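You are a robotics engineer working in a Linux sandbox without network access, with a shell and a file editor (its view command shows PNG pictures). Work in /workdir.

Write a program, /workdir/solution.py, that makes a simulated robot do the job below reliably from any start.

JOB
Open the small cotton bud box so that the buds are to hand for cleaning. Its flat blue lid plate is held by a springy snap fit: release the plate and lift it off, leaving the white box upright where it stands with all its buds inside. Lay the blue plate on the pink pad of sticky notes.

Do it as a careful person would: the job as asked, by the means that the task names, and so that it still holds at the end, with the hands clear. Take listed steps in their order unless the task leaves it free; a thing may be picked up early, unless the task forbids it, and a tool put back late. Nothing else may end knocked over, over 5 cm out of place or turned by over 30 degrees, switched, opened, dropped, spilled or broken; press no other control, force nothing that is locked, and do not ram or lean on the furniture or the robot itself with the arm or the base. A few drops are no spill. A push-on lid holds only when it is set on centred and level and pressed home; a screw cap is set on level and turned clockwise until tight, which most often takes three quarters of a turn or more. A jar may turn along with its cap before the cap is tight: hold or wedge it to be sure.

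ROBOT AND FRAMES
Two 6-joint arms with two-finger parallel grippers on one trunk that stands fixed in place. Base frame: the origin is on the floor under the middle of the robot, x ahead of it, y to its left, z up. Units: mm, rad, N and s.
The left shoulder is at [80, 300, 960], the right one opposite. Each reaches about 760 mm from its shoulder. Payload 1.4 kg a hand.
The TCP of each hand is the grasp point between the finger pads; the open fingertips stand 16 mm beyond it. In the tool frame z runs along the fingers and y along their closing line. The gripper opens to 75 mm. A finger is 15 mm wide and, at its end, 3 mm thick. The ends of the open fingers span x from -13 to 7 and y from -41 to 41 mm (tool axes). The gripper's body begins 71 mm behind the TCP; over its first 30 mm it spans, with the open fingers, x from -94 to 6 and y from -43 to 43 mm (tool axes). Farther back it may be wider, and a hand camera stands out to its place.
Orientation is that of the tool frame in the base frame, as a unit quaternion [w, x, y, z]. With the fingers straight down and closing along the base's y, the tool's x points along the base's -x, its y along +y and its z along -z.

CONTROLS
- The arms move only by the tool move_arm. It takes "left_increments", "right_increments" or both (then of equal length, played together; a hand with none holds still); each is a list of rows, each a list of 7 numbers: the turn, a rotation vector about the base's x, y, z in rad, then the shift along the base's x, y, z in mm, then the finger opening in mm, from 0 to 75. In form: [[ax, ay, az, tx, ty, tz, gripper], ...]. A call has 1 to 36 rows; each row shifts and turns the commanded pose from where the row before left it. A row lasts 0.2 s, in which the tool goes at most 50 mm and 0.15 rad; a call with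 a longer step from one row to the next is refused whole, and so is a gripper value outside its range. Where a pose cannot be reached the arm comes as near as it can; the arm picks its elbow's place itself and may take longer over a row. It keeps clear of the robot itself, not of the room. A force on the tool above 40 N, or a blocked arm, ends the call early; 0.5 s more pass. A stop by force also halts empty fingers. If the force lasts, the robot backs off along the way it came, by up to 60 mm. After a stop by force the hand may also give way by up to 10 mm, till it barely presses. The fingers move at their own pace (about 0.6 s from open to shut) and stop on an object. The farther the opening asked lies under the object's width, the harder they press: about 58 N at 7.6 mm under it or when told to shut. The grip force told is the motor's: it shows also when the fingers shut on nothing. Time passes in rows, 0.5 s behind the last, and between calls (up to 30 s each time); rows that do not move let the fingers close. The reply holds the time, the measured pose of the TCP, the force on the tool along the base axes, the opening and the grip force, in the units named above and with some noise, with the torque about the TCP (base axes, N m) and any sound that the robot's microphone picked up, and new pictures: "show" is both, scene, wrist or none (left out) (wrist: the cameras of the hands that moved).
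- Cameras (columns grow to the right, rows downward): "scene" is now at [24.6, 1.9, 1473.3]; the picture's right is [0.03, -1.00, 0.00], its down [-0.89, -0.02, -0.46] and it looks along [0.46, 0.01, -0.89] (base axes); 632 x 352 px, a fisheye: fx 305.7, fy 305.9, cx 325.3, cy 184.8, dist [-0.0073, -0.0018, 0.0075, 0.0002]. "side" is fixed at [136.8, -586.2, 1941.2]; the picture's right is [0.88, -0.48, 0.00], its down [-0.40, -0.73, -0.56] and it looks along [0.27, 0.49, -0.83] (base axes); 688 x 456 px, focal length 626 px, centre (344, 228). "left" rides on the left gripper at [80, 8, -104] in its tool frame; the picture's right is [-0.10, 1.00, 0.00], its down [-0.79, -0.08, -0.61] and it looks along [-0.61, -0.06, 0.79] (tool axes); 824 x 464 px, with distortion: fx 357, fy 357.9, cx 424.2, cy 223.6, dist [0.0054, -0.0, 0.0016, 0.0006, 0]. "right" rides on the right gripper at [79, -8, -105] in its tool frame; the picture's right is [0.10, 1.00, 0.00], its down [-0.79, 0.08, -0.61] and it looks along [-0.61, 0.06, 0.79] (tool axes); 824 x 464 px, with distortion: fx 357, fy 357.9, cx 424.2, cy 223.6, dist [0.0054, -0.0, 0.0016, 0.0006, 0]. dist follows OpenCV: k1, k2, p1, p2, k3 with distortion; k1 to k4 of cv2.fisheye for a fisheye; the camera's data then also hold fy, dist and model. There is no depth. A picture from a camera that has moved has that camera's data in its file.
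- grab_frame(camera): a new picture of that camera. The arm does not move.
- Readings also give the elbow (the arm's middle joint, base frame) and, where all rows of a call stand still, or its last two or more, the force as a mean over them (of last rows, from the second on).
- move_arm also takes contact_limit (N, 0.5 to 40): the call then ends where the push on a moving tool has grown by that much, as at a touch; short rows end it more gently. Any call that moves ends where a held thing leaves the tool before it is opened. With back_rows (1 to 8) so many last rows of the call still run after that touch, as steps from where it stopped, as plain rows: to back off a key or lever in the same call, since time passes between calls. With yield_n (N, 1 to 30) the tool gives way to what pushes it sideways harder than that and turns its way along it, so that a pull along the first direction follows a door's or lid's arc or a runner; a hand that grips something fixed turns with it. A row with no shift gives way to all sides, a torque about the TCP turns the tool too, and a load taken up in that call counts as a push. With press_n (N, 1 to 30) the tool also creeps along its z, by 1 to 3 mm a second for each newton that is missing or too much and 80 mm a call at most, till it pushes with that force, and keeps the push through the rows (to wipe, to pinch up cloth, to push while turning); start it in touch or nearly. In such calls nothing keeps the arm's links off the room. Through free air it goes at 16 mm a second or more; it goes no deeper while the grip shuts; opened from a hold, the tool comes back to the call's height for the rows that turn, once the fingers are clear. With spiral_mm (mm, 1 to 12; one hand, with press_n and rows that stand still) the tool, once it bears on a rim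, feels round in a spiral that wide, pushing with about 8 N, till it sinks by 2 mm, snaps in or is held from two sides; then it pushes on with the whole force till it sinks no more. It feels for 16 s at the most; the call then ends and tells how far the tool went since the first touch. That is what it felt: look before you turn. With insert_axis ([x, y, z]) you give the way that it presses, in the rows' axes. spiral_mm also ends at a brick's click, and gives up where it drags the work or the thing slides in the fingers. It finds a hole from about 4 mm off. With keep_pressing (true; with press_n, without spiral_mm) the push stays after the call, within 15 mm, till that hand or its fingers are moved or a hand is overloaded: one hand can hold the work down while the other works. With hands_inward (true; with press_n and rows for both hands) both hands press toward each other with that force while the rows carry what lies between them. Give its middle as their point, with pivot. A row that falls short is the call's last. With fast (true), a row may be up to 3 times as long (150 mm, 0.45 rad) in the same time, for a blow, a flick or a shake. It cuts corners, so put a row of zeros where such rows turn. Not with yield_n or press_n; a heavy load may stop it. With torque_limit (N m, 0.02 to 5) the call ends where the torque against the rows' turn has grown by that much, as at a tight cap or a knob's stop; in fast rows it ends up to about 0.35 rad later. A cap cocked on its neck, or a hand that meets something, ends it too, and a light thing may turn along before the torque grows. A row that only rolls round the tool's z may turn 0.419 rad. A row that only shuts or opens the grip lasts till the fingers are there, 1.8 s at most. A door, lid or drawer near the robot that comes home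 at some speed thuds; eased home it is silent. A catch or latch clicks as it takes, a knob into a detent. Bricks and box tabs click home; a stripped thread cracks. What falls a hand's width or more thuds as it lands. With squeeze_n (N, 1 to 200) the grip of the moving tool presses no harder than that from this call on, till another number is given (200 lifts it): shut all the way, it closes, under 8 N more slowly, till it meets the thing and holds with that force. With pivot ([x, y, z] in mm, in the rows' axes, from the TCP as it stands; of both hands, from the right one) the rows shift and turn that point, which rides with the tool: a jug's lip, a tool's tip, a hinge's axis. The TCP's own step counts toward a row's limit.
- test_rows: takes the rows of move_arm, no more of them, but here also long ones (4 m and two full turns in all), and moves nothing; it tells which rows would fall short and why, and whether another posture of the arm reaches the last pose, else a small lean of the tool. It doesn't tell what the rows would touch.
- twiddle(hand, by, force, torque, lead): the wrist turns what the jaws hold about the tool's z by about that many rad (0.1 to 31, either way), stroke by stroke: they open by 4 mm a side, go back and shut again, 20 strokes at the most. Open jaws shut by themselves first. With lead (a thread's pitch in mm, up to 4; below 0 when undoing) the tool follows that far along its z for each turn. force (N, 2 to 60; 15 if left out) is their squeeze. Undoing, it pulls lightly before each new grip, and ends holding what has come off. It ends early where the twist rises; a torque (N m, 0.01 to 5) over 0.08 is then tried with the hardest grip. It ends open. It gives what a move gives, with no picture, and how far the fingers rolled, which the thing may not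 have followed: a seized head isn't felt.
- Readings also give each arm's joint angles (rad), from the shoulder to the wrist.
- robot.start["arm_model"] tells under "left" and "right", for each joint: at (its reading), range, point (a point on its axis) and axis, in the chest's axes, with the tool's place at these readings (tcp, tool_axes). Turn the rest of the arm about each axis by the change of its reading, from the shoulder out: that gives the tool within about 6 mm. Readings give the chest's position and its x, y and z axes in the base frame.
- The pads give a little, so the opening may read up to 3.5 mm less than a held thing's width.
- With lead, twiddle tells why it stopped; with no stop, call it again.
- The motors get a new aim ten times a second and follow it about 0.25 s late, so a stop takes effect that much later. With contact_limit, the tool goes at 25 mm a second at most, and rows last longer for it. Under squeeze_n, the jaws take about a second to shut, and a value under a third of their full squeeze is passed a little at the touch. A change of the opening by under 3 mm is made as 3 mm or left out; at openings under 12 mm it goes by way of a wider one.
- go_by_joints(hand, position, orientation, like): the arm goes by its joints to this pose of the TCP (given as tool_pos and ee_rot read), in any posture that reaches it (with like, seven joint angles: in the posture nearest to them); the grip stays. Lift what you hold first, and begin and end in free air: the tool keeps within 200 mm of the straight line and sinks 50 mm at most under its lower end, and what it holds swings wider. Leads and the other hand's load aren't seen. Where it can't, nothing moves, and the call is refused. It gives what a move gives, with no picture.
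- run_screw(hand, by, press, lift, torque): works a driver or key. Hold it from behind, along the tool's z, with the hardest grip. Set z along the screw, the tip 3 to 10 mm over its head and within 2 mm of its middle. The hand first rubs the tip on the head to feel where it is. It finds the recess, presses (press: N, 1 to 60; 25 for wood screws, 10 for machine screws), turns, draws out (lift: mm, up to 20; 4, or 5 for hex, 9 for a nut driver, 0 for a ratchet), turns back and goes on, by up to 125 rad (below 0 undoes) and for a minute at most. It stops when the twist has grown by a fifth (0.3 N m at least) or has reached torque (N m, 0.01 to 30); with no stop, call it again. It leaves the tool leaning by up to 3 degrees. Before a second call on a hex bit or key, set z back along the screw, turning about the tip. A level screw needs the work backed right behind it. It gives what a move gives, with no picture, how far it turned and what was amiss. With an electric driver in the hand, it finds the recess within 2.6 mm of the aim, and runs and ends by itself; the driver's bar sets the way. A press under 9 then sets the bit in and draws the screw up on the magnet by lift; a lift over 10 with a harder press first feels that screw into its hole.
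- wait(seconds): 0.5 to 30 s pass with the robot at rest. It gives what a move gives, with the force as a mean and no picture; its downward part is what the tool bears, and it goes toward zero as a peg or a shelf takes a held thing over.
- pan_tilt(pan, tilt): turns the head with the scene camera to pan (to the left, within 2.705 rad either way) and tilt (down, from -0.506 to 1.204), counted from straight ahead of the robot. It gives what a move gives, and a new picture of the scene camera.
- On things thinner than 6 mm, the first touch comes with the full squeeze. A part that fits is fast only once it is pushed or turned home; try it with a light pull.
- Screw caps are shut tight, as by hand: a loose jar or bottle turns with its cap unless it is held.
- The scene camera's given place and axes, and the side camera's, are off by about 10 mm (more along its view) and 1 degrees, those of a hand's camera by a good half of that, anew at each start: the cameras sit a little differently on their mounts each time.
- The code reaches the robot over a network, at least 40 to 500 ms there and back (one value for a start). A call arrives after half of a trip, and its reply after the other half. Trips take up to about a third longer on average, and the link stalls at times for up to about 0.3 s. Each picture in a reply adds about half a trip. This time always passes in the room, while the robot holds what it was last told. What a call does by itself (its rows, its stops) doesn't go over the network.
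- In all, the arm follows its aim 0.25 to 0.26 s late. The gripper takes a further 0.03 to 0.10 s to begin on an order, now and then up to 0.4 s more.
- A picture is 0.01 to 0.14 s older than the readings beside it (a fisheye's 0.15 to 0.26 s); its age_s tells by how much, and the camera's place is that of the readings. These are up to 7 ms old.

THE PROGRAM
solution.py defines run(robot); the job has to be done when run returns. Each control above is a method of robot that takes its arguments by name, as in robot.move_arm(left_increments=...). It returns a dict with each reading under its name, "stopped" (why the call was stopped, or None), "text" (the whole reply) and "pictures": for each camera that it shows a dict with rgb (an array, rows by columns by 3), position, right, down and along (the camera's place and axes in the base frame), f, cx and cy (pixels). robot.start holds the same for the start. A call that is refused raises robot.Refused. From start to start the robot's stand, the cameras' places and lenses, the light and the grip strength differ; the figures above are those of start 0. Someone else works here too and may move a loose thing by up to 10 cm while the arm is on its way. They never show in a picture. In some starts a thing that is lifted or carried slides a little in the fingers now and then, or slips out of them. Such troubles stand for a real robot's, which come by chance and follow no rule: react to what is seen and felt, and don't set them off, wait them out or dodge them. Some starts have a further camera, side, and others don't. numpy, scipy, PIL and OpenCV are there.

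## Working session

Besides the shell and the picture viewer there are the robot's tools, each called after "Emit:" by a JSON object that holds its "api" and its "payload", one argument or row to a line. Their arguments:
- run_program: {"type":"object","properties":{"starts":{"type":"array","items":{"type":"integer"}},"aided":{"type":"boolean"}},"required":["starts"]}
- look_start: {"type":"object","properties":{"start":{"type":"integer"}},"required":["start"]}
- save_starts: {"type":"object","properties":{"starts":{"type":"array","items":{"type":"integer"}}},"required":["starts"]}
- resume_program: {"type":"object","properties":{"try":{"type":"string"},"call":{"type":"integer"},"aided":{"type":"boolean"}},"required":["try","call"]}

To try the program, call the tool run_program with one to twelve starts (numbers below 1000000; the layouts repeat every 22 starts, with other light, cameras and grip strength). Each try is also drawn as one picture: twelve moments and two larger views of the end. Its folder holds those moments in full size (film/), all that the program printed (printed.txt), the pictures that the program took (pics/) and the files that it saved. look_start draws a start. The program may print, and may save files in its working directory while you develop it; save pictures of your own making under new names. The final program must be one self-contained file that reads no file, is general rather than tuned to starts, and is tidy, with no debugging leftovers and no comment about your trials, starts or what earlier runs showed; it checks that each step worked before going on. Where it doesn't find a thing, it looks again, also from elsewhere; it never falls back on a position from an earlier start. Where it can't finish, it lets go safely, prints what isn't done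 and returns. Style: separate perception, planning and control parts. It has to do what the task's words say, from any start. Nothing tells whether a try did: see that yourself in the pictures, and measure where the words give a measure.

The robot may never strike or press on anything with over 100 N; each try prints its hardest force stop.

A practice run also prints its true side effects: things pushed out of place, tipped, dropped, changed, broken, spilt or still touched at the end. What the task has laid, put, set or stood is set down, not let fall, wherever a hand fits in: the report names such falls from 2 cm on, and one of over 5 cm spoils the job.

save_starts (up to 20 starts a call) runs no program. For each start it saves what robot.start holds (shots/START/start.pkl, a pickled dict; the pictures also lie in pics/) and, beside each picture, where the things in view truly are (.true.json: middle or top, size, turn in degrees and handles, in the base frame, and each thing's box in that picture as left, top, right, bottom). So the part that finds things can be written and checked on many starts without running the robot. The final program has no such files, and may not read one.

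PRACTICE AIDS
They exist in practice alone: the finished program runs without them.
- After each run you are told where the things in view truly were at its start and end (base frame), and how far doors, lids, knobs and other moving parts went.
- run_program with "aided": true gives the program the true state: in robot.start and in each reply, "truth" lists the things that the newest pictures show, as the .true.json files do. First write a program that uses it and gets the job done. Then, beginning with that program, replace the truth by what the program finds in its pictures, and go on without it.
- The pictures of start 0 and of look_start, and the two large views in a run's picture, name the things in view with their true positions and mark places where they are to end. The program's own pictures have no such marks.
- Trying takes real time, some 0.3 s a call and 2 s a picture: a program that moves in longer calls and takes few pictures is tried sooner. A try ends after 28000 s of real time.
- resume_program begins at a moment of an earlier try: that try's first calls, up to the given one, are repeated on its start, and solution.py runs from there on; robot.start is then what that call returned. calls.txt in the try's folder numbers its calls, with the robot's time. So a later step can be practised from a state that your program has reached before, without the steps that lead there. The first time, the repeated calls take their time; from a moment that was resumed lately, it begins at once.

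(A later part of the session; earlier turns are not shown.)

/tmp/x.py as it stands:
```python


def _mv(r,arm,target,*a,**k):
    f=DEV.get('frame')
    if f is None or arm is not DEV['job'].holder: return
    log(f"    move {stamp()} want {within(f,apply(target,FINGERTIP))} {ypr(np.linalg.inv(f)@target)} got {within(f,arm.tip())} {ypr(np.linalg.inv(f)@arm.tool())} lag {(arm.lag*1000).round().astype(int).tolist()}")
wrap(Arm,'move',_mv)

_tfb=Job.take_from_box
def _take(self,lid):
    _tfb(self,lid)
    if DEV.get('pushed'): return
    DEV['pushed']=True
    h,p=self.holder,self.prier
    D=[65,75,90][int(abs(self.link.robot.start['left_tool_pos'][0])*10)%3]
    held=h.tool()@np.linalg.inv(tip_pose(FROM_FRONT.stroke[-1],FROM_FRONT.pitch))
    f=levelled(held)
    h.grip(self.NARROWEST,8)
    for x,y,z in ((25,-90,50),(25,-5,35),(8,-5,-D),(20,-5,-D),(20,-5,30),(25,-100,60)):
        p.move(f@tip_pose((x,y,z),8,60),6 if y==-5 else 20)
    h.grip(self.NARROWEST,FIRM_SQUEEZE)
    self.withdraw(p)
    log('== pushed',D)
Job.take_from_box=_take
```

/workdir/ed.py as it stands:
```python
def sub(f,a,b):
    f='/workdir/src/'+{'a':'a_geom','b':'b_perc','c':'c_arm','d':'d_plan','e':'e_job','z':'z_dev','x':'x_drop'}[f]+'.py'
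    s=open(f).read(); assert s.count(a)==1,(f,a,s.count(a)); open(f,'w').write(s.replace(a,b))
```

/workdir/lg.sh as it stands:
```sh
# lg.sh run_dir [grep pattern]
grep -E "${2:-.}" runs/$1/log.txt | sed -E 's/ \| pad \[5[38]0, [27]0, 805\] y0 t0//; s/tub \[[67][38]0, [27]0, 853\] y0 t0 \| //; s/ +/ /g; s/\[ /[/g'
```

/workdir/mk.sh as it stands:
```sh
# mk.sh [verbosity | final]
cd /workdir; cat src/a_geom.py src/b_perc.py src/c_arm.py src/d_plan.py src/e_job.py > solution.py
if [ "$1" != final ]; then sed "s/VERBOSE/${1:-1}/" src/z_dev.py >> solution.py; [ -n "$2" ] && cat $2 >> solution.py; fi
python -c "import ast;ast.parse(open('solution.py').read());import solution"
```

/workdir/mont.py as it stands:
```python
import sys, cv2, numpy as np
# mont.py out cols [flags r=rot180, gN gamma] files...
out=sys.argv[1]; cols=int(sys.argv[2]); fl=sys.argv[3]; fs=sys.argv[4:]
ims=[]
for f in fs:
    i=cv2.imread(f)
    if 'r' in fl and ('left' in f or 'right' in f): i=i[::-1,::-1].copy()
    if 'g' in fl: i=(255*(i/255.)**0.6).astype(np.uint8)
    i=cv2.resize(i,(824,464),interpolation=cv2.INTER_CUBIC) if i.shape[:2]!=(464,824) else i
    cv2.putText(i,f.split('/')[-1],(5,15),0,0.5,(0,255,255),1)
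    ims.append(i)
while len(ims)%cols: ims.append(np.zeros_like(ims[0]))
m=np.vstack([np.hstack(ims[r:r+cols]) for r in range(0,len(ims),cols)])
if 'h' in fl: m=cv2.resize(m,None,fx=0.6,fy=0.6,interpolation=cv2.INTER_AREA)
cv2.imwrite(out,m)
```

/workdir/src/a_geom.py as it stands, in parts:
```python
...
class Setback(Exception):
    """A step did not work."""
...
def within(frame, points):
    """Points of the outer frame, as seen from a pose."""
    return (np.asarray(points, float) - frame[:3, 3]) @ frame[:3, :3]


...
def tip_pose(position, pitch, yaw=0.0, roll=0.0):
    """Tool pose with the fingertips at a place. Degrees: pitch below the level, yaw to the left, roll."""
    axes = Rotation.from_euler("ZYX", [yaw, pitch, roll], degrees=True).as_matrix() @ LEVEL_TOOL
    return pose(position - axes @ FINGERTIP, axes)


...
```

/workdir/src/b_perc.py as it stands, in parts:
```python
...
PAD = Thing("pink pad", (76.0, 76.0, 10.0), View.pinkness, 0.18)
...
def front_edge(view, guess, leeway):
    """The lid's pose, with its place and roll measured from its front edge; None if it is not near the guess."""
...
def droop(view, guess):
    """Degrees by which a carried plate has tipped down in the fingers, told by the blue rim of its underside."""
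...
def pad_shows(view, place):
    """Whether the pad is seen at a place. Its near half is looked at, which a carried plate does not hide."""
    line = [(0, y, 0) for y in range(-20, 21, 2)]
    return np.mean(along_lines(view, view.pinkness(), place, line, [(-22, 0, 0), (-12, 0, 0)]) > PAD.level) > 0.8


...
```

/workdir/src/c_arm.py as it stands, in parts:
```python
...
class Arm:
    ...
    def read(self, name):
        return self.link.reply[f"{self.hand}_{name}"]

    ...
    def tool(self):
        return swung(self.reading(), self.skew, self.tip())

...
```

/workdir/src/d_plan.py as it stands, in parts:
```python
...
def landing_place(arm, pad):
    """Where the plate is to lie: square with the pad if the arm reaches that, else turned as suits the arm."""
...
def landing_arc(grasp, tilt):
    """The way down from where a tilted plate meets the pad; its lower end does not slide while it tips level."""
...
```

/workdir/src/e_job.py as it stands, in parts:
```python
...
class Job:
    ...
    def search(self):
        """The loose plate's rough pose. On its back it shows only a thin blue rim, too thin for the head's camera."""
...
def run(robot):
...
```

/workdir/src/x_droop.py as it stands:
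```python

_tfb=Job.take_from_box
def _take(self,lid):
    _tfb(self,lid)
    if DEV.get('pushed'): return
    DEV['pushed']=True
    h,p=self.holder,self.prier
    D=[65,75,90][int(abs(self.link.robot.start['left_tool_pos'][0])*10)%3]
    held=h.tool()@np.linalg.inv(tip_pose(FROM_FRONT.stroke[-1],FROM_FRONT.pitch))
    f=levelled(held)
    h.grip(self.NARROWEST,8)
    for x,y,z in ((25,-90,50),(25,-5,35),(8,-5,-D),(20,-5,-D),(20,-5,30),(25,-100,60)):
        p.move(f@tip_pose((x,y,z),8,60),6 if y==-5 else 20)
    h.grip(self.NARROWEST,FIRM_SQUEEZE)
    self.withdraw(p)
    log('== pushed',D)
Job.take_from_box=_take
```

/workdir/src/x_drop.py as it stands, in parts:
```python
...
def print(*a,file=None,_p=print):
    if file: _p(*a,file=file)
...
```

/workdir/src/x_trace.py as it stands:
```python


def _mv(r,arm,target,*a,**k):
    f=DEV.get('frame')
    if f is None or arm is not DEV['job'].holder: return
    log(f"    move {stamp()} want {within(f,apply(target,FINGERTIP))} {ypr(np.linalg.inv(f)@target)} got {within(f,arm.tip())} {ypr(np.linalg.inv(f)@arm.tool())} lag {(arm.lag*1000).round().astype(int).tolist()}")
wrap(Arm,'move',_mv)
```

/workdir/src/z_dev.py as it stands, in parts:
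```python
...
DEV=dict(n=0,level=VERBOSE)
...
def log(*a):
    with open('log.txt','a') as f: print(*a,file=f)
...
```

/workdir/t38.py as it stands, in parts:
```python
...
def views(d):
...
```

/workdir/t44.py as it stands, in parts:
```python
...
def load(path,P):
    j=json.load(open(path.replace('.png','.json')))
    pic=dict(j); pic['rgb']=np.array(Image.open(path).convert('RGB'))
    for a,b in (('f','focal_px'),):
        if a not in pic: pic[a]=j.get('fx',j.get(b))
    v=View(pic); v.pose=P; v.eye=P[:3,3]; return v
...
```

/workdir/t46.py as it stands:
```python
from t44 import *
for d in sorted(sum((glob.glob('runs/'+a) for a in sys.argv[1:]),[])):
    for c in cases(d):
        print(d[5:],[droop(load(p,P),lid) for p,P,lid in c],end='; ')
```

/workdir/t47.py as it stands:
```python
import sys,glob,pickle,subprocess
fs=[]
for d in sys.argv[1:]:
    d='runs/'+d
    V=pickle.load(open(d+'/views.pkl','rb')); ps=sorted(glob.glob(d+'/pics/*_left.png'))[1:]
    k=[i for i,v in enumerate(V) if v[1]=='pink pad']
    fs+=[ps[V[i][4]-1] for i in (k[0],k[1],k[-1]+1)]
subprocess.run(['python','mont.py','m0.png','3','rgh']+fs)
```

Emit:
{"api": "run_program", "payload": {
  "starts": [58,62,63,65,66]
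}}

```text
start 58: the program ran to its end; ended at 186 s after 128 calls; force stops 0; side effects: none; picture: runs/058_start58/film.png
truly, at the start (base frame, mm): cotton bud box middle [730.0, 20.0, 921.0], turned 0.0 degrees; black USB plug middle [593.0, 193.0, 804.0], turned -59.0 degrees; black USB lead middle [618.0, 361.0, 802.0]; inspection lamp switch middle [580.0, 540.0, 822.0], turned to 0.0 degrees (shut 0.0, open 14.0); white USB lead middle [574.0, 555.0, 809.0]; second white USB plug middle [694.0, 439.0, 804.0], turned -23.0 degrees; sticky notes middle [580.0, 20.0, 805.0], turned 0.0 degrees; inspection lamp middle [650.0, 573.0, 955.0], turned 20.0 degrees; dark grey laptop middle [614.0, 230.0, 521.0], turned -90.0 degrees; toner tub lid middle [730.0, 20.0, 907.0], turned 0.0 degrees; cotton bud box lid middle [730.0, 20.0, 932.0], turned 0.0 degrees; beige toner tub middle [730.0, 20.0, 853.0], turned 0.0 degrees; second black USB plug middle [836.0, 284.0, 804.0], turned -42.0 degrees; black laptop lid middle [618.0, 192.0, 510.0], turned to -0.0 degrees (shut 0.0, open 135.0)
truly, at the end (base frame, mm): cotton bud box middle [731.0, 27.0, 921.0], turned 0.0 degrees; black USB plug middle [593.0, 193.0, 804.0], turned -59.0 degrees; cotton bud middle [732.0, 49.0, 916.0], turned -2.0 degrees; black USB lead middle [618.0, 361.0, 802.0]; toner tub lid middle [730.0, 20.0, 907.0], turned 0.0 degrees; cotton bud box lid middle [577.0, 14.0, 812.0], turned 2.0 degrees; sticky notes middle [590.0, 18.0, 805.0], turned 2.0 degrees; beige toner tub middle [730.0, 20.0, 853.0], turned 0.0 degrees; second white USB plug middle [694.0, 439.0, 804.0], turned -23.0 degrees; second black USB plug middle [836.0, 284.0, 804.0],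 turned -42.0 degrees; inspection lamp middle [650.0, 573.0, 955.0], turned 20.0 degrees; inspection lamp switch middle [580.0, 540.0, 822.0], turned to 0.0 degrees (shut 0.0, open 14.0); pen pot middle [910.0, 200.0, 849.0], turned 0.0 degrees; white USB lead middle [574.0, 555.0, 809.0]
truly, parts that move: inspection lamp switch turns from 0 (shut) to 14 (open) degrees: 0 at the start, 0 to 0 on the way, 0 at the end; black laptop lid turns from 0 (shut) to 135 (open) degrees: -0 at the start, -0 to -0 on the way, -0 at the end; dark grey laptop lid turns from 0 (shut) to 135 (open) degrees: 92 at the start, 92 to 92 on the way, 92 at the end
Setback: the left arm was stopped (stopped in row 5 (left hand): the held thing left the tool; the commanded pose is now the measured one).
Done: the box is open and its plate lies on the pad.

start 62: the program ran to its end; ended at 158 s after 117 calls; force stops 0; side effects: cotton bud box/cap is still touched; picture: runs/058_start62/film.png
truly, at the start (base frame, mm): cotton bud box middle [680.0, 20.0, 921.0], turned 0.0 degrees; black USB lead middle [568.0, 361.0, 802.0]; black USB plug middle [543.0, 193.0, 804.0], turned -59.0 degrees; inspection lamp switch middle [530.0, 540.0, 822.0], turned to 0.0 degrees (shut 0.0, open 14.0); white USB lead middle [524.0, 555.0, 809.0]; second white USB plug middle [644.0, 439.0, 804.0], turned -23.0 degrees; inspection lamp middle [600.0, 573.0, 955.0], turned 20.0 degrees; sticky notes middle [530.0, 20.0, 805.0], turned 0.0 degrees; second black USB plug middle [786.0, 284.0, 804.0], turned -42.0 degrees; toner tub lid middle [680.0, 20.0, 907.0], turned 0.0 degrees; cotton bud box lid middle [680.0, 20.0, 932.0], turned 0.0 degrees; beige toner tub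 middle [680.0, 20.0, 853.0], turned 0.0 degrees; dark grey laptop middle [564.0, 230.0, 521.0], turned -90.0 degrees; black laptop lid middle [568.0, 192.0, 510.0], turned to -0.0 degrees (shut 0.0, open 135.0); black laptop middle [568.0, 192.0, 497.0], turned -91.0 degrees
truly, at the end (base frame, mm): cotton bud box middle [684.0, 24.0, 921.0], turned 4.0 degrees; cotton bud box lid middle [580.0, 27.0, 856.0], turned -26.0 degrees; sticky notes middle [568.0, 14.0, 805.0], turned -5.0 degrees; toner tub lid middle [680.0, 20.0, 907.0], turned 0.0 degrees; beige toner tub middle [680.0, 20.0, 853.0], turned 0.0 degrees; black USB plug middle [543.0, 193.0, 804.0], turned -59.0 degrees; pen pot middle [860.0, 200.0, 849.0], turned 0.0 degrees; second black USB plug middle [786.0, 284.0, 804.0], turned -42.0 degrees; black USB lead middle [568.0, 361.0, 802.0]; glue gun middle [632.0, -79.0, 505.0], turned 0.0 degrees; black laptop lid middle [568.0, 192.0, 510.0], turned to -0.0 degrees (shut 0.0, open 135.0); dark grey laptop middle [564.0, 230.0, 521.0], turned -90.0 degrees; black laptop middle [568.0, 192.0, 497.0], turned -91.0 degrees; second white USB plug middle [644.0, 439.0, 804.0], turned -23.0 degrees
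truly, parts that move: inspection lamp switch turns from 0 (shut) to 14 (open) degrees: 0 at the start, 0 to 0 on the way, 0 at the end; black laptop lid turns from 0 (shut) to 135 (open) degrees: -0 at the start, -0 to -0 on the way, -0 at the end; dark grey laptop lid turns from 0 (shut) to 135 (open) degrees: 92 at the start, 92 to 92 on the way, 92 at the end
Setback: the pad is no longer under the plate.
Setback: the pad is no longer under the plate.
Setback: the pad is no longer under the plate.
Setback: the pad is no longer under the plate.
Setback: the pad is no longer under the plate.
Setback: the pad is no longer under the plate.
Not done: the plate is off, but not on the pad.
The hands are not clear: the left arm was stopped (stopped in row 5 (left hand): the held thing left the tool; the commanded pose is now the measured one).

start 63: the program ran to its end; ended at 196 s after 129 calls; force stops 0; side effects: none; picture: runs/058_start63/film.png
truly, at the start (base frame, mm): cotton bud box middle [680.0, 20.0, 921.0], turned 0.0 degrees; black USB plug middle [543.0, 193.0, 804.0], turned -59.0 degrees; black USB lead middle [568.0, 361.0, 802.0]; inspection lamp switch middle [530.0, 540.0, 822.0], turned to 0.0 degrees (shut 0.0, open 14.0); white USB lead middle [524.0, 555.0, 809.0]; second white USB plug middle [644.0, 439.0, 804.0], turned -23.0 degrees; sticky notes middle [530.0, 20.0, 805.0], turned 0.0 degrees; inspection lamp middle [600.0, 573.0, 955.0], turned 20.0 degrees; second black USB plug middle [786.0, 284.0, 804.0], turned -42.0 degrees; toner tub lid middle [680.0, 20.0, 907.0], turned 0.0 degrees; cotton bud box lid middle [680.0, 20.0, 932.0], turned 0.0 degrees; beige toner tub middle [680.0, 20.0, 853.0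], turned 0.0 degrees; dark grey laptop middle [564.0, 230.0, 521.0], turned -90.0 degrees; black laptop lid middle [568.0, 192.0, 510.0], turned to -0.0 degrees (shut 0.0, open 135.0); black laptop middle [568.0, 192.0, 497.0], turned -91.0 degrees
truly, at the end (base frame, mm): cotton bud box middle [682.0, 24.0, 921.0], turned 0.0 degrees; black USB plug middle [543.0, 193.0, 804.0], turned -59.0 degrees; toner tub lid middle [680.0, 20.0, 907.0], turned 0.0 degrees; black USB lead middle [568.0, 361.0, 802.0]; beige toner tub middle [680.0, 20.0, 853.0], turned 0.0 degrees; sticky notes middle [534.0, 18.0, 805.0], turned 1.0 degrees; cotton bud box lid middle [464.0, 31.0, 805.0], turned 164.0 degrees; second white USB plug middle [644.0, 439.0, 804.0], turned -23.0 degrees; second black USB plug middle [786.0, 284.0, 804.0], turned -42.0 degrees; inspection lamp middle [600.0, 573.0, 955.0], turned 20.0 degrees; pen pot middle [860.0, 200.0, 849.0], turned 0.0 degrees; white USB lead middle [524.0, 555.0, 809.0]
truly, parts that move: inspection lamp switch turns from 0 (shut) to 14 (open) degrees: 0 at the start, 0 to 0 on the way, 0 at the end; black laptop lid turns from 0 (shut) to 135 (open) degrees: -0 at the start, -0 to -0 on the way, -0 at the end
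Setback: the pad is no longer under the plate.
Setback: the pad is no longer under the plate.
Setback: the pad is no longer under the plate.
Setback: the pad is no longer under the plate.
Setback: the pad is no longer under the plate.
Setback: the pad is no longer under the plate.
Not done: the plate is off, but not on the pad.

start 65: the program ran to its end; ended at 201 s after 122 calls; force stops 0; side effects: none; picture: runs/058_start65/film.png
truly, at the start (base frame, mm): cotton bud box middle [680.0, 20.0, 921.0], turned 0.0 degrees; black USB plug middle [543.0, 193.0, 804.0], turned -59.0 degrees; black USB lead middle [568.0, 361.0, 802.0]; inspection lamp switch middle [530.0, 540.0, 822.0], turned to 0.0 degrees (shut 0.0, open 14.0); second white USB plug middle [644.0, 439.0, 804.0], turned -23.0 degrees; white USB lead middle [524.0, 555.0, 809.0]; sticky notes middle [530.0, 20.0, 805.0], turned 0.0 degrees; inspection lamp middle [600.0, 573.0, 955.0], turned 20.0 degrees; second black USB plug middle [786.0, 284.0, 804.0], turned -42.0 degrees; toner tub lid middle [680.0, 20.0, 907.0], turned 0.0 degrees; cotton bud box lid middle [680.0, 20.0, 932.0], turned 0.0 degrees; beige toner tub middle [680.0, 20.0, 853.0], turned 0.0 degrees; dark grey laptop middle [564.0, 230.0, 521.0], turned -90.0 degrees; black laptop lid middle [568.0, 192.0, 510.0], turned to -0.0 degrees (shut 0.0, open 135.0); black laptop middle [568.0, 192.0, 497.0], turned -91.0 degrees
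truly, at the end (base frame, mm): cotton bud box middle [681.0, 18.0, 921.0], turned 0.0 degrees; black USB plug middle [543.0, 193.0, 804.0], turned -59.0 degrees; toner tub lid middle [679.0, 20.0, 907.0], turned 0.0 degrees; black USB lead middle [568.0, 361.0, 802.0]; cotton bud box lid middle [528.0, 21.0, 812.0], turned 1.0 degrees; beige toner tub middle [679.0, 20.0, 853.0], turned 0.0 degrees; sticky notes middle [530.0, 24.0, 805.0], turned 0.0 degrees; second white USB plug middle [644.0, 439.0, 804.0], turned -23.0 degrees; second black USB plug middle [786.0, 284.0, 804.0], turned -42.0 degrees; inspection lamp middle [600.0, 573.0, 955.0], turned 20.0 degrees; pen pot middle [860.0, 200.0, 849.0], turned 0.0 degrees; white USB lead middle [524.0, 555.0, 809.0]
truly, parts that move: inspection lamp switch turns from 0 (shut) to 14 (open) degrees: 0 at the start, 0 to 0 on the way, 0 at the end; black laptop lid turns from 0 (shut) to 135 (open) degrees: -0 at the start, -0 to -0 on the way, -0 at the end; dark grey laptop lid turns from 0 (shut) to 135 (open) degrees: 92 at the start, 92 to 92 on the way, 92 at the end
Setback: the right arm was stopped (stopped in row 7 (left hand): the held thing left the tool; the commanded pose is now the measured one).
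Done: the box is open and its plate lies on the pad.

start 66: the program ran to its end; ended at 139 s after 96 calls; force stops 0; side effects: none; picture: runs/058_start66/film.png
truly, at the start (base frame, mm): cotton bud box middle [680.0, 70.0, 921.0], turned 0.0 degrees; black USB plug middle [543.0, 243.0, 804.0], turned -59.0 degrees; black USB lead middle [568.0, 411.0, 802.0]; sticky notes middle [530.0, 70.0, 805.0], turned 0.0 degrees; second white USB plug middle [644.0, 489.0, 804.0], turned -23.0 degrees; white USB lead middle [524.0, 605.0, 809.0]; inspection lamp middle [600.0, 623.0, 955.0], turned 20.0 degrees; toner tub lid middle [680.0, 70.0, 907.0], turned 0.0 degrees; cotton bud box lid middle [680.0, 70.0, 932.0], turned 0.0 degrees; beige toner tub middle [680.0, 70.0, 853.0], turned 0.0 degrees; second black USB plug middle [786.0, 334.0, 804.0], turned -42.0 degrees; dark grey laptop middle [564.0, 280.0, 521.0], turned -90.0 degrees; black laptop lid middle [568.0, 242.0, 510.0], turned to -0.0 degrees (shut 0.0, open 135.0); black laptop middle [568.0, 242.0, 497.0], turned -91.0 degrees
truly, at the end (base frame, mm): cotton bud box middle [681.0, 74.0, 921.0], turned 1.0 degrees; toner tub lid middle [680.0, 70.0, 907.0], turned 0.0 degrees; black USB plug middle [543.0, 243.0, 804.0], turned -59.0 degrees; cotton bud box lid middle [539.0, 71.0, 812.0], turned 1.0 degrees; beige toner tub middle [680.0, 70.0, 853.0], turned 0.0 degrees; sticky notes middle [539.0, 70.0, 805.0], turned 0.0 degrees; black USB lead middle [568.0, 411.0, 802.0]; second black USB plug middle [786.0, 334.0, 804.0], turned -42.0 degrees; pen pot middle [860.0, 250.0, 849.0], turned 0.0 degrees; second white USB plug middle [644.0, 489.0, 804.0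], turned -23.0 degrees; inspection lamp middle [600.0, 623.0, 955.0], turned 20.0 degrees
truly, parts that move: black laptop lid turns from 0 (shut) to 135 (open) degrees: -0 at the start, -0 to -0 on the way, -0 at the end; dark grey laptop lid turns from 0 (shut) to 135 (open) degrees: 92 at the start, 92 to 92 on the way, 92 at the end
Done: the box is open and its plate lies on the pad.
```

```bash
cd /workdir && for s in 58 62 63 66; do echo "--- $s"; sh lg.sh 058_start$s | cut -c1-170 | sed -n '/pushed/,/== check/p' | sed 's/ lag.*//' | grep -v -E '^ -> |find_pad' | head -22; done | cut -c1-130; python t47.py 058_start58 058_start62 058_start63 058_start66 2>&1 | tail -1
```

```text
--- 58
== pushed 75
 move #74 t110 want [-234.4 101.9 -76.6] [49.7 0.9 -2.8] got [-235.4 102.3 -75.4] [49.9 0.8 -2.7]
 locate pink pad #75 t110 [572.6 11.9 821.8] [0.5 -1.7 -2.6] moved [-5.1 -13.3 -3.1] tip [-79.3 125.8 85.4]
 move #76 t112 want [-80.2 115. 80.1] [51.7 -0.6 -0.8] got [-82.3 116.2 77.9] [52.1 -0.1 -0.1]
 locate pink pad #77 t112 [569.3 7.9 821.4] [-0.4 -0.2 -2.7] moved [-0.7 -3.4 0.8] tip [-81.4 119. 78.1]
 move #78 t115 want [-55. -0. 79.1] [42.2 0.3 0.5] got [-53.8 -1.5 81. ] [41.9 -0. -0.2]
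 padfront True 0.48 1.00 1.00 1.00 1.00 1.00 1.00 1.00 0.90 0.00 0.00 0.00 0.00 0.00 0.00 0.00 0.00
 edge #79 t115 moved [2.4 -0.3 2.7] roll 1.1 tip [-31.4 0.1 -12.7] [16. -0.3 -1.1]
 droop 40
 move #80 t118 want [11.7 0. 75.8] [42. 0. -0.] got [10.3 0.2 76.5] [42. -0.2 -0.3]
 grip left 58.0 -> 67.6 g9.0 #81 t119 tip [579.1 8.1 896.4] 
 move #82 t120 want [11.7 0. 64.8] [42. 0. -0.] got [12.2 -0.1 69.1] [41.4 0. -0.2]
 move #83 t122 want [-0.3 0. 58. ] [42. 0. -0.] got [5.8 -1.9 69.1] [40. -0.4 -1.6]
 move #84 t124 want [-10.8 0. 49. ] [42. 0. -0.] got [-1.2 -1.9 66.5] [39. -0.1 -1.9]
 move #85 t127 want [-19.4 0. 38.2] [42. 0. -0.] got [-15.4 -2.6 42.5] [40.4 -0.7 -1.3]
 !! move: the left arm was stopped (stopped in row 5 (left hand): the held thing left the tool; the commanded pose is now the meas
 !! lay: the left arm was stopped (stopped in row 5 (left hand): the held thing left the tool; the commanded pose is now the measu
== withdraw #86 t129 
 grip left 75.0 -> 74.5 g0.1 #87 t130 tip [544.3 10. 846.2] 
 move #88 t132 want [-54.6 0.2 60.6] [41.9 0.5 0.2] got [-56. 0.8 59.2] [42.2 0.5 0.1]
 move #89 t133 want [-74.6 -0.7 115.2] [41.9 0.5 0.2] got [-73.9 -2.3 119.9] [41.6 0. -0.5]
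 move #90 t136 want [-5.3 218.6 250.8] [15. -7.3 0. ] got [-5.8 220.2 256.1] [14.2 -7.3 0.3]
--- 62
== pushed 75
 move #77 t114 want [-230.5 147.9 -98.1] [49.8 2.2 6.5] got [-218.7 135.2 -87.3] [47.2 -0.6 4. ]
 locate pink pad #78 t114 [539.6 21.2 814.2] [1.7 -0.1 3.7] moved [12.5 -14. 25.5] tip [-72.4 124.4 62.7]
 move #79 t116 want [-80. 115.5 80.3] [50.1 -2. -2.6] got [-80.6 116.2 76.9] [50.7 -1.6 -2.4]
 locate pink pad #80 t116 [539.5 16.5 817.9] [-0. -0.4 3.6] moved [-0.2 -2.8 0.2] tip [-80. 118.4 77.2]
 move #81 t119 want [-55. -0. 79.7] [42.4 0.1 0.1] got [-53.6 -0.2 79. ] [42.7 -0.1 -0. ]
 padfront False 0.95 0.48 0.10 0.00 0.00 0.00 0.00 0.00 0.00 0.00 0.00 0.00 0.00 0.00 0.00 0.00 0.00
 !! lay: the pad is no longer under the plate
== withdraw #82 t119 
 move #83 t121 want [-80. 115. 80.] [50.4 0.1 0.1] got [-80. 118.3 77.7] [50.8 1.3 0.8]
 locate pink pad #84 t121 [540.1 18.4 818.1] [-0.1 -0.1 3.6] moved [1.3 1.8 0.9] tip [-81. 116.4 77.1]
 move #85 t122 want [-80. 115. 80.] [50.1 0.1 0.2] got [-79.1 115.9 78.8] [50.2 0.7 0.7]
 locate pink pad #86 t122 [540.2 18.6 817.9] [-0. 0. 3.7] moved [0.2 0.1 0.1] tip [-79.2 115.8 78.7]
 move #87 t125 want [-55. -0. 79.9] [42. 0. 0.1] got [-53.1 -0.2 80.2] [42. 0.1 0.1]
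 padfront False 1.00 0.67 0.29 0.00 0.00 0.00 0.00 0.00 0.00 0.00 0.00 0.00 0.00 0.00 0.00 0.00 0.00
 !! lay: the pad is no longer under the plate
== withdraw #88 t125 
 move #89 t127 want [-80. 115. 80.] [50. 0.1 0.1] got [-78.6 115.2 78.3] [50.2 0.2 0.1]
 locate pink pad #90 t127 [539.9 18.4 817.8] [-0. 0. 3.8] moved [-0.3 -0.3 -0. ] tip [-78.2 115.6 78.3]
 move #91 t128 want [-80. 115. 80.] [50. 0. 0.] got [-80.9 116.1 79.4] [49.9 0.4 0.4]
 locate pink pad #92 t128 [538.9 16.4 818. ] [-0. -0. 3.5] moved [-1.1 -1.9 0.2] tip [-80.4 117.6 79.3]
 move #93 t131 want [-55. -0. 80.] [42. 0. 0.] got [-55.8 -1.2 80.5] [42. 0. 0.]
--- 63
== pushed 90
 move #81 t131 want [-253.9 115.3 -18.9] [49.8 3.7 8.8] got [-253.3 114.5 -14.4] [49.2 3.1 8.1]
 locate pink pad #82 t131 [579.4 -5.5 768.2] [-3.1 3.9 -2.7] moved [72. -16. -79.7] tip [-165.9 117.5 160.3]
 move #83 t133 want [-74.8 119.1 85.9] [46.1 3.3 4.6] got [-75.3 116.6 96.2] [45.3 2.9 4.1]
 locate pink pad #84 t133 [541.2 24.3 801.6] [3.8 -3.9 1.2] moved [-50.3 19.2 29.4] tip [-18.8 99.5 56.1]
 move #85 t137 want [-53.3 1.9 88.8] [45.8 -3.8 -5.4] got [-56.5 1.2 85. ] [46.3 -3.6 -4.9]
 padfront False 0.00 0.00 0.00 0.00 0.00 0.00 0.00 0.00 0.00 0.00 0.00 0.00 0.00 0.00 0.00 0.00 0.00
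 !! lay: the pad is no longer under the plate
== withdraw #86 t137 
 move #87 t139 want [-78.2 116.8 83.1] [53.8 -5.1 -6.3] got [-79. 116.9 83.1] [53.9 -4.9 -6.3]
 locate pink pad #88 t139 [537.9 22.7 808.7] [0.1 -0.2 1. ] moved [0.9 2.3 2.2] tip [-81.4 113. 77.8]
 move #89 t140 want [-80. 115. 80.] [50.2 -0.2 -0.2] got [-78.8 114.6 79.6] [50.1 -0.6 -0.5]
 locate pink pad #90 t140 [537.6 22.8 808.6] [0. -0. 1.1] moved [-0.1 0.3 -0.1] tip [-78.6 114.4 79.8]
 move #91 t144 want [-55. 0. 80.] [42. -0. -0.] got [-55.7 0.8 75.7] [42.5 0.1 0.2]
 padfront False 0.00 0.00 0.00 0.00 0.00 0.00 0.00 0.00 0.00 0.00 0.00 0.00 0.00 0.00 0.00 0.00 0.00
 !! lay: the pad is no longer under the plate
== withdraw #92 t144 
 move #93 t146 want [-80. 115. 80.] [50. -0. -0.] got [-79.5 115.1 79.9] [49.9 0.3 -0.1]
 locate pink pad #94 t146 [538.4 21.8 808. ] [-0.2 -0.1 0.6] moved [0.8 -1. -0.6] tip [-81. 115.1 81.2]
 move #95 t148 want [-80. 115. 80.] [50.1 0.3 0.4] got [-80.1 114.9 79.6] [50.1 0.4 0.6]
 locate pink pad #96 t148 [537.7 22.8 807.3] [0.2 0.1 1.1] moved [-0.5 0.6 0. ] tip [-78.9 115.1 79.1]
 move #97 t151 want [-55. 0. 80.4] [41.9 -0.1 -0.2] got [-54.1 -1.8 81.8] [41.9 -0.1 -0.5]
--- 66
== pushed 75
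 move #77 t114 want [-228.1 135.1 -80.9] [49.8 4.9 7.7] got [-229.2 136.2 -82.1] [50.2 5.5 8.1]
 locate pink pad #78 t114 [535.9 71.3 813.4] [1.6 -0.2 2.1] moved [5.8 -9.9 10.4] tip [-83.5 129.9 65.2]
 move #79 t115 want [-79.9 115.4 80.4] [50.2 -1.9 -2.4] got [-79.3 114.4 79. ] [50.1 -2.1 -2.9]
 locate pink pad #80 t115 [534.5 66.4 817.4] [-0.4 0.1 1.9] moved [-1.4 -3.1 0.8] tip [-78.7 116.2 78.4]
 move #81 t118 want [-55. -0. 79.3] [41.9 0.3 0.5] got [-55.6 -0.4 79.6] [42.1 0.4 0.2]
 padfront True 1.00 1.00 1.00 1.00 1.00 1.00 1.00 1.00 1.00 1.00 1.00 1.00 1.00 1.00 0.95 0.00 0.00
 edge #82 t118 moved [-2.6 -0.6 -1.4] roll -0.7 tip [-26.4 0.6 -8.6] [16. -0. -0.]
 droop 0
 move #83 t121 want [-23.7 0. 41.6] [42. 0. 0.] got [-24.8 0.4 41.8] [42. 0.6 0.2]
 grip left 58.0 -> 67.5 g9.4 #84 t122 tip [511.6 65. 860. ] 
 move #85 t123 want [-23.7 0. 30.6] [42. 0. 0.] got [-20.6 -3.3 39.5] [40.7 -0.9 -1.1]
 move #86 t125 want [-29.2 -0. 15.2] [42. 0. 0.] got [-23.5 -3.5 23.1] [40.3 -0.5 -1.2]
 move #87 t128 want [-31. -0. -1.] [42. 0. 0.] got [-26. -4.7 7.4] [40.3 -1. -1.3]
 grip left 75.0 -> 74.9 g0.1 #88 t128 tip [507.1 62.2 821.9] 
 move #89 t131 want [-45.6 -3.8 31.1] [40.8 -1.1 -1.2] got [-45.8 -3.1 31.4] [40.7 -1. -1. ]
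== lay #89 t131 
 move #90 t132 want [-80. 0. 80.] [50. 0. 0.] got [-80.7 0.1 82.3] [50. 0.2 0.4]
 locate blue plate #91 t132 [539.1 63.5 820.5] [-0.8 0.7 2.6] moved [4.4 -3.5 -0.9] tip [-86. 3.7 77.7]
 padround True 0.70
== check #92 t132 
```

```bash
cd /workdir && cat > t48.py <<'EOF'
import sys,glob,pickle,subprocess
fs=[]
for d in sys.argv[1:]:
    d='runs/'+d
    V=pickle.load(open(d+'/views.pkl','rb')); ps=sorted(glob.glob(d+'/pics/*_left.png'))[1:]
    k=[i for i,v in enumerate(V) if v[1]=='pink pad']
    fs+=[ps[V[k[0]][4]-1+j] for j in range(3)]
subprocess.run(['python','mont.py','m0.png','3','rgh']+fs)
EOF
python t48.py 058_start58 058_start62 058_start63 058_start66
```

```text
(no output)
```

View /workdir/m0.png

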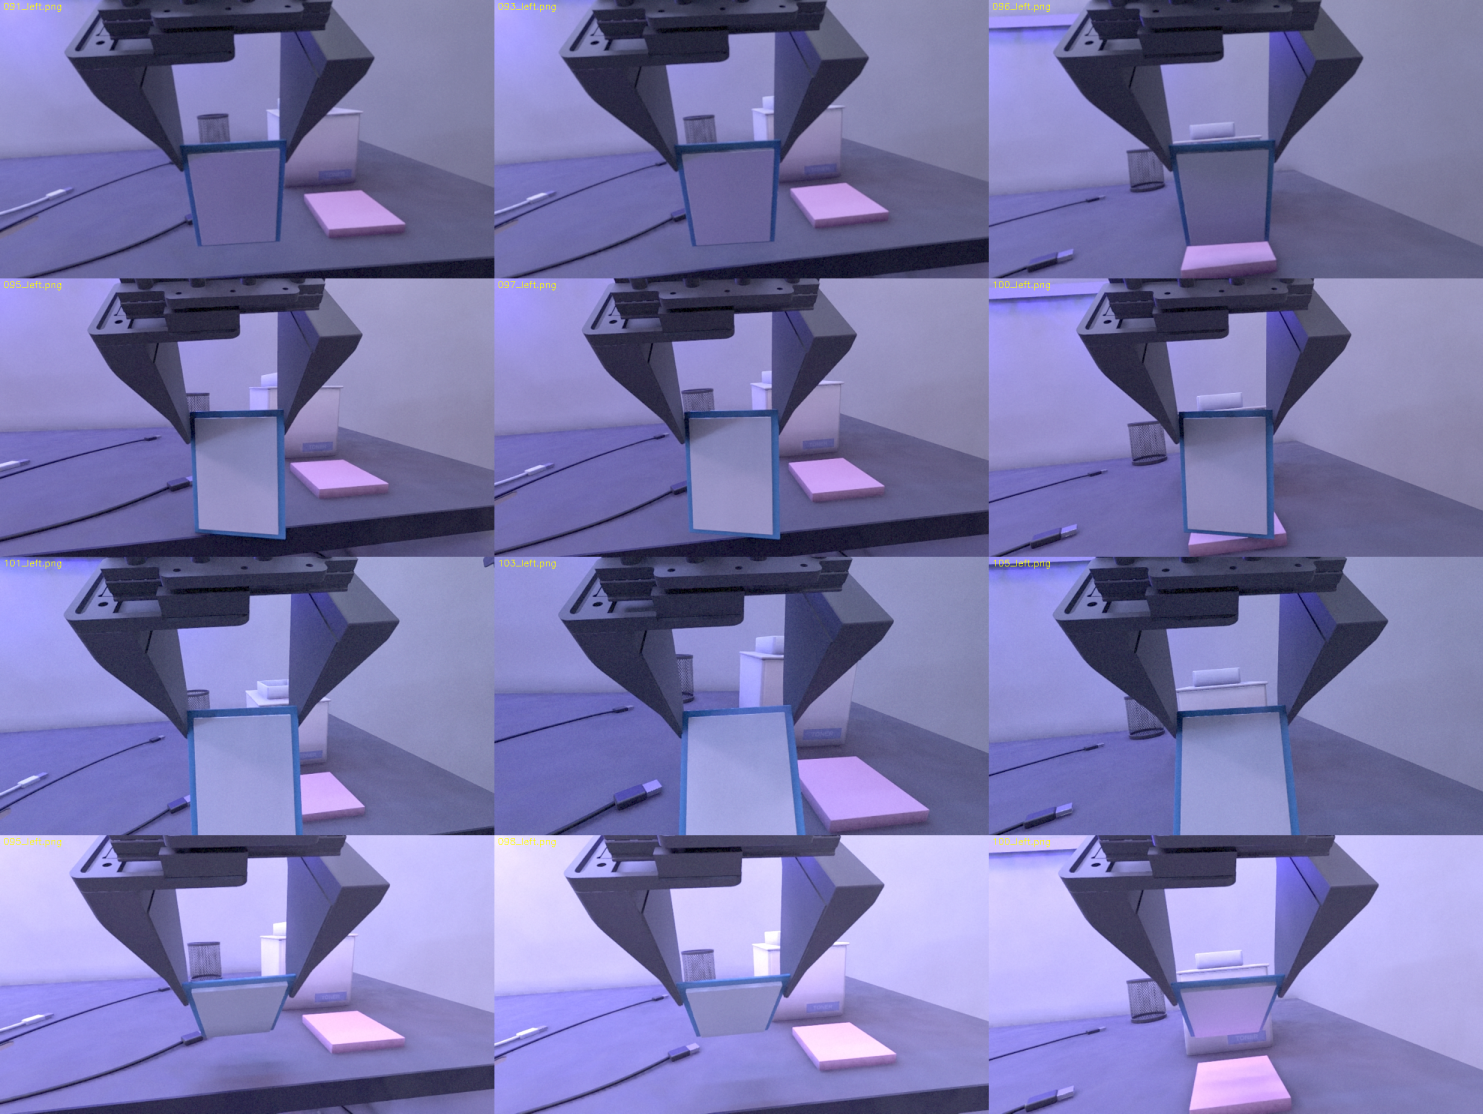

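```bash
cd /workdir && python - <<'EOF'
from ed import sub
sub('d','''    x = grasp.stroke[-1][0]
    reach = PAD.size[0] / 2 - x + 5
    angles = np.radians(np.linspace(tilt, 0, round(tilt / 12) + 1))
    return np.column_stack([x - 2 + reach * (1 - np.cos(angles)), 0 * angles, reach * np.sin(angles) - 1])
''','''    pivot = PAD.size[0] / 2 + 3
    reach = pivot - grasp.stroke[-1][0] + tilt / 7  # the steeper the plate, the nearer to its very end it bears
    angles = np.radians(np.linspace(tilt, 0, round(tilt / 12) + 1))
    return np.column_stack([pivot - reach * np.cos(angles), 0 * angles, reach * np.sin(angles) - 1])
''')
sub('d','''LANDING_LOOKOUT = (-55, 0, 80)  # even a plate that hangs straight down clears the pad
''','''LANDING_LOOKOUT = (-55, 0, 80)  # even a plate that hangs straight down clears the pad
HIDING_TILT = 68.0  # from there, a steeper plate hides the pad
''')
sub('b','range(0, 66, 2)','range(0, 90, 2)')
sub('e','''        if on_pad and not pad_shows(view, place):
            raise Setback("the pad is no longer under the plate")
        as_taken = holder.tool() @ np.linalg.inv(tip_pose(grasp.stroke[-1], grasp.pitch))
        arc = landing_arc(grasp, pitch - grasp.pitch + droop(view, as_taken))
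''','''        as_taken = holder.tool() @ np.linalg.inv(tip_pose(grasp.stroke[-1], grasp.pitch))
        tilt = pitch - grasp.pitch + droop(view, as_taken)
        if on_pad and tilt < HIDING_TILT and not pad_shows(view, place):
            raise Setback("the pad is no longer under the plate")
        arc = landing_arc(grasp, tilt)
''')
sub('z',"log('  droop',r); DEV['frame']=DEV.get('place',DEV['frame'])","log('  droop',r); DEV['frame']=landing_place(DEV['job'].holder,DEV['job'].pad)")
EOF
sed -i 's/D=\[65,75,90\]/D=[56,64,62]/' src/x_droop.py; cat src/x_trace.py src/x_droop.py > /tmp/x.py; sh mk.sh 1 /tmp/x.py
cat > t49.py <<'EOF'
from t44 import *
for d in sys.argv[1:]:
    d='runs/'+d
    V=pickle.load(open(d+'/views.pkl','rb')); ps=sorted(glob.glob(d+'/pics/*_left.png'))[1:]
    L=open(d+'/log.txt').read().splitlines()
    i=next(i for i,l in enumerate(L) if 'underside True' in l)
    m=int(re.search(r'#(\d+)',next(x for x in L[i::-1] if ' edge #' in x)).group(1))
    k=next(n for n,v in enumerate(V) if v[0]==m); rel=np.linalg.inv(V[k][3])@V[k][2]
    v=V[k+1]; P=v[3]
    for j in range(3):
        w=load(ps[v[4]-1+j],P); f=front_edge(w,P@rel,22)
        print(d,j,None if f is None else within(P@rel,f[:3,3]),droop(w,P@rel))
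EOF
python t49.py 058_start58 058_start62 058_start63 058_start66
```

```text
runs/058_start58 0 [ 4.8 -2.4  3.5] 40
runs/058_start58 1 [ 5.4 -2.4  3.7] 40
runs/058_start58 2 [ 4.6 -2.5  4. ] 40
runs/058_start62 0 None 0
runs/058_start62 1 [12.6 -4.8 11.6] 62
runs/058_start62 2 [12.8 -5.  11.8] 62
runs/058_start63 0 [ 6.7 -1.2  6.3] 66
runs/058_start63 1 [ 3.7 -2.7  5.2] 88
runs/058_start63 2 [ 9.  -1.7  7.3] 86
runs/058_start66 0 [ 2.  -0.8  1.3] 10
runs/058_start66 1 [ 1.3 -0.9  1.4] 10
runs/058_start66 2 [ 1.  -0.9  1.6] 0
```

```bash
cd /workdir && python - <<'EOF'
from ed import sub
sub('b','front_edge(view, guess, 22)','front_edge(view, guess, 28)')
EOF
sh mk.sh 1 /tmp/x.py; python t46.py '055*' '054*' '053*' '046*' | tr ';' '\n' | grep -v '0, 0, 0'
```

```text
 055_start61 [0, 22, 22]
 055_start68 [0, 10, 10]
 
```

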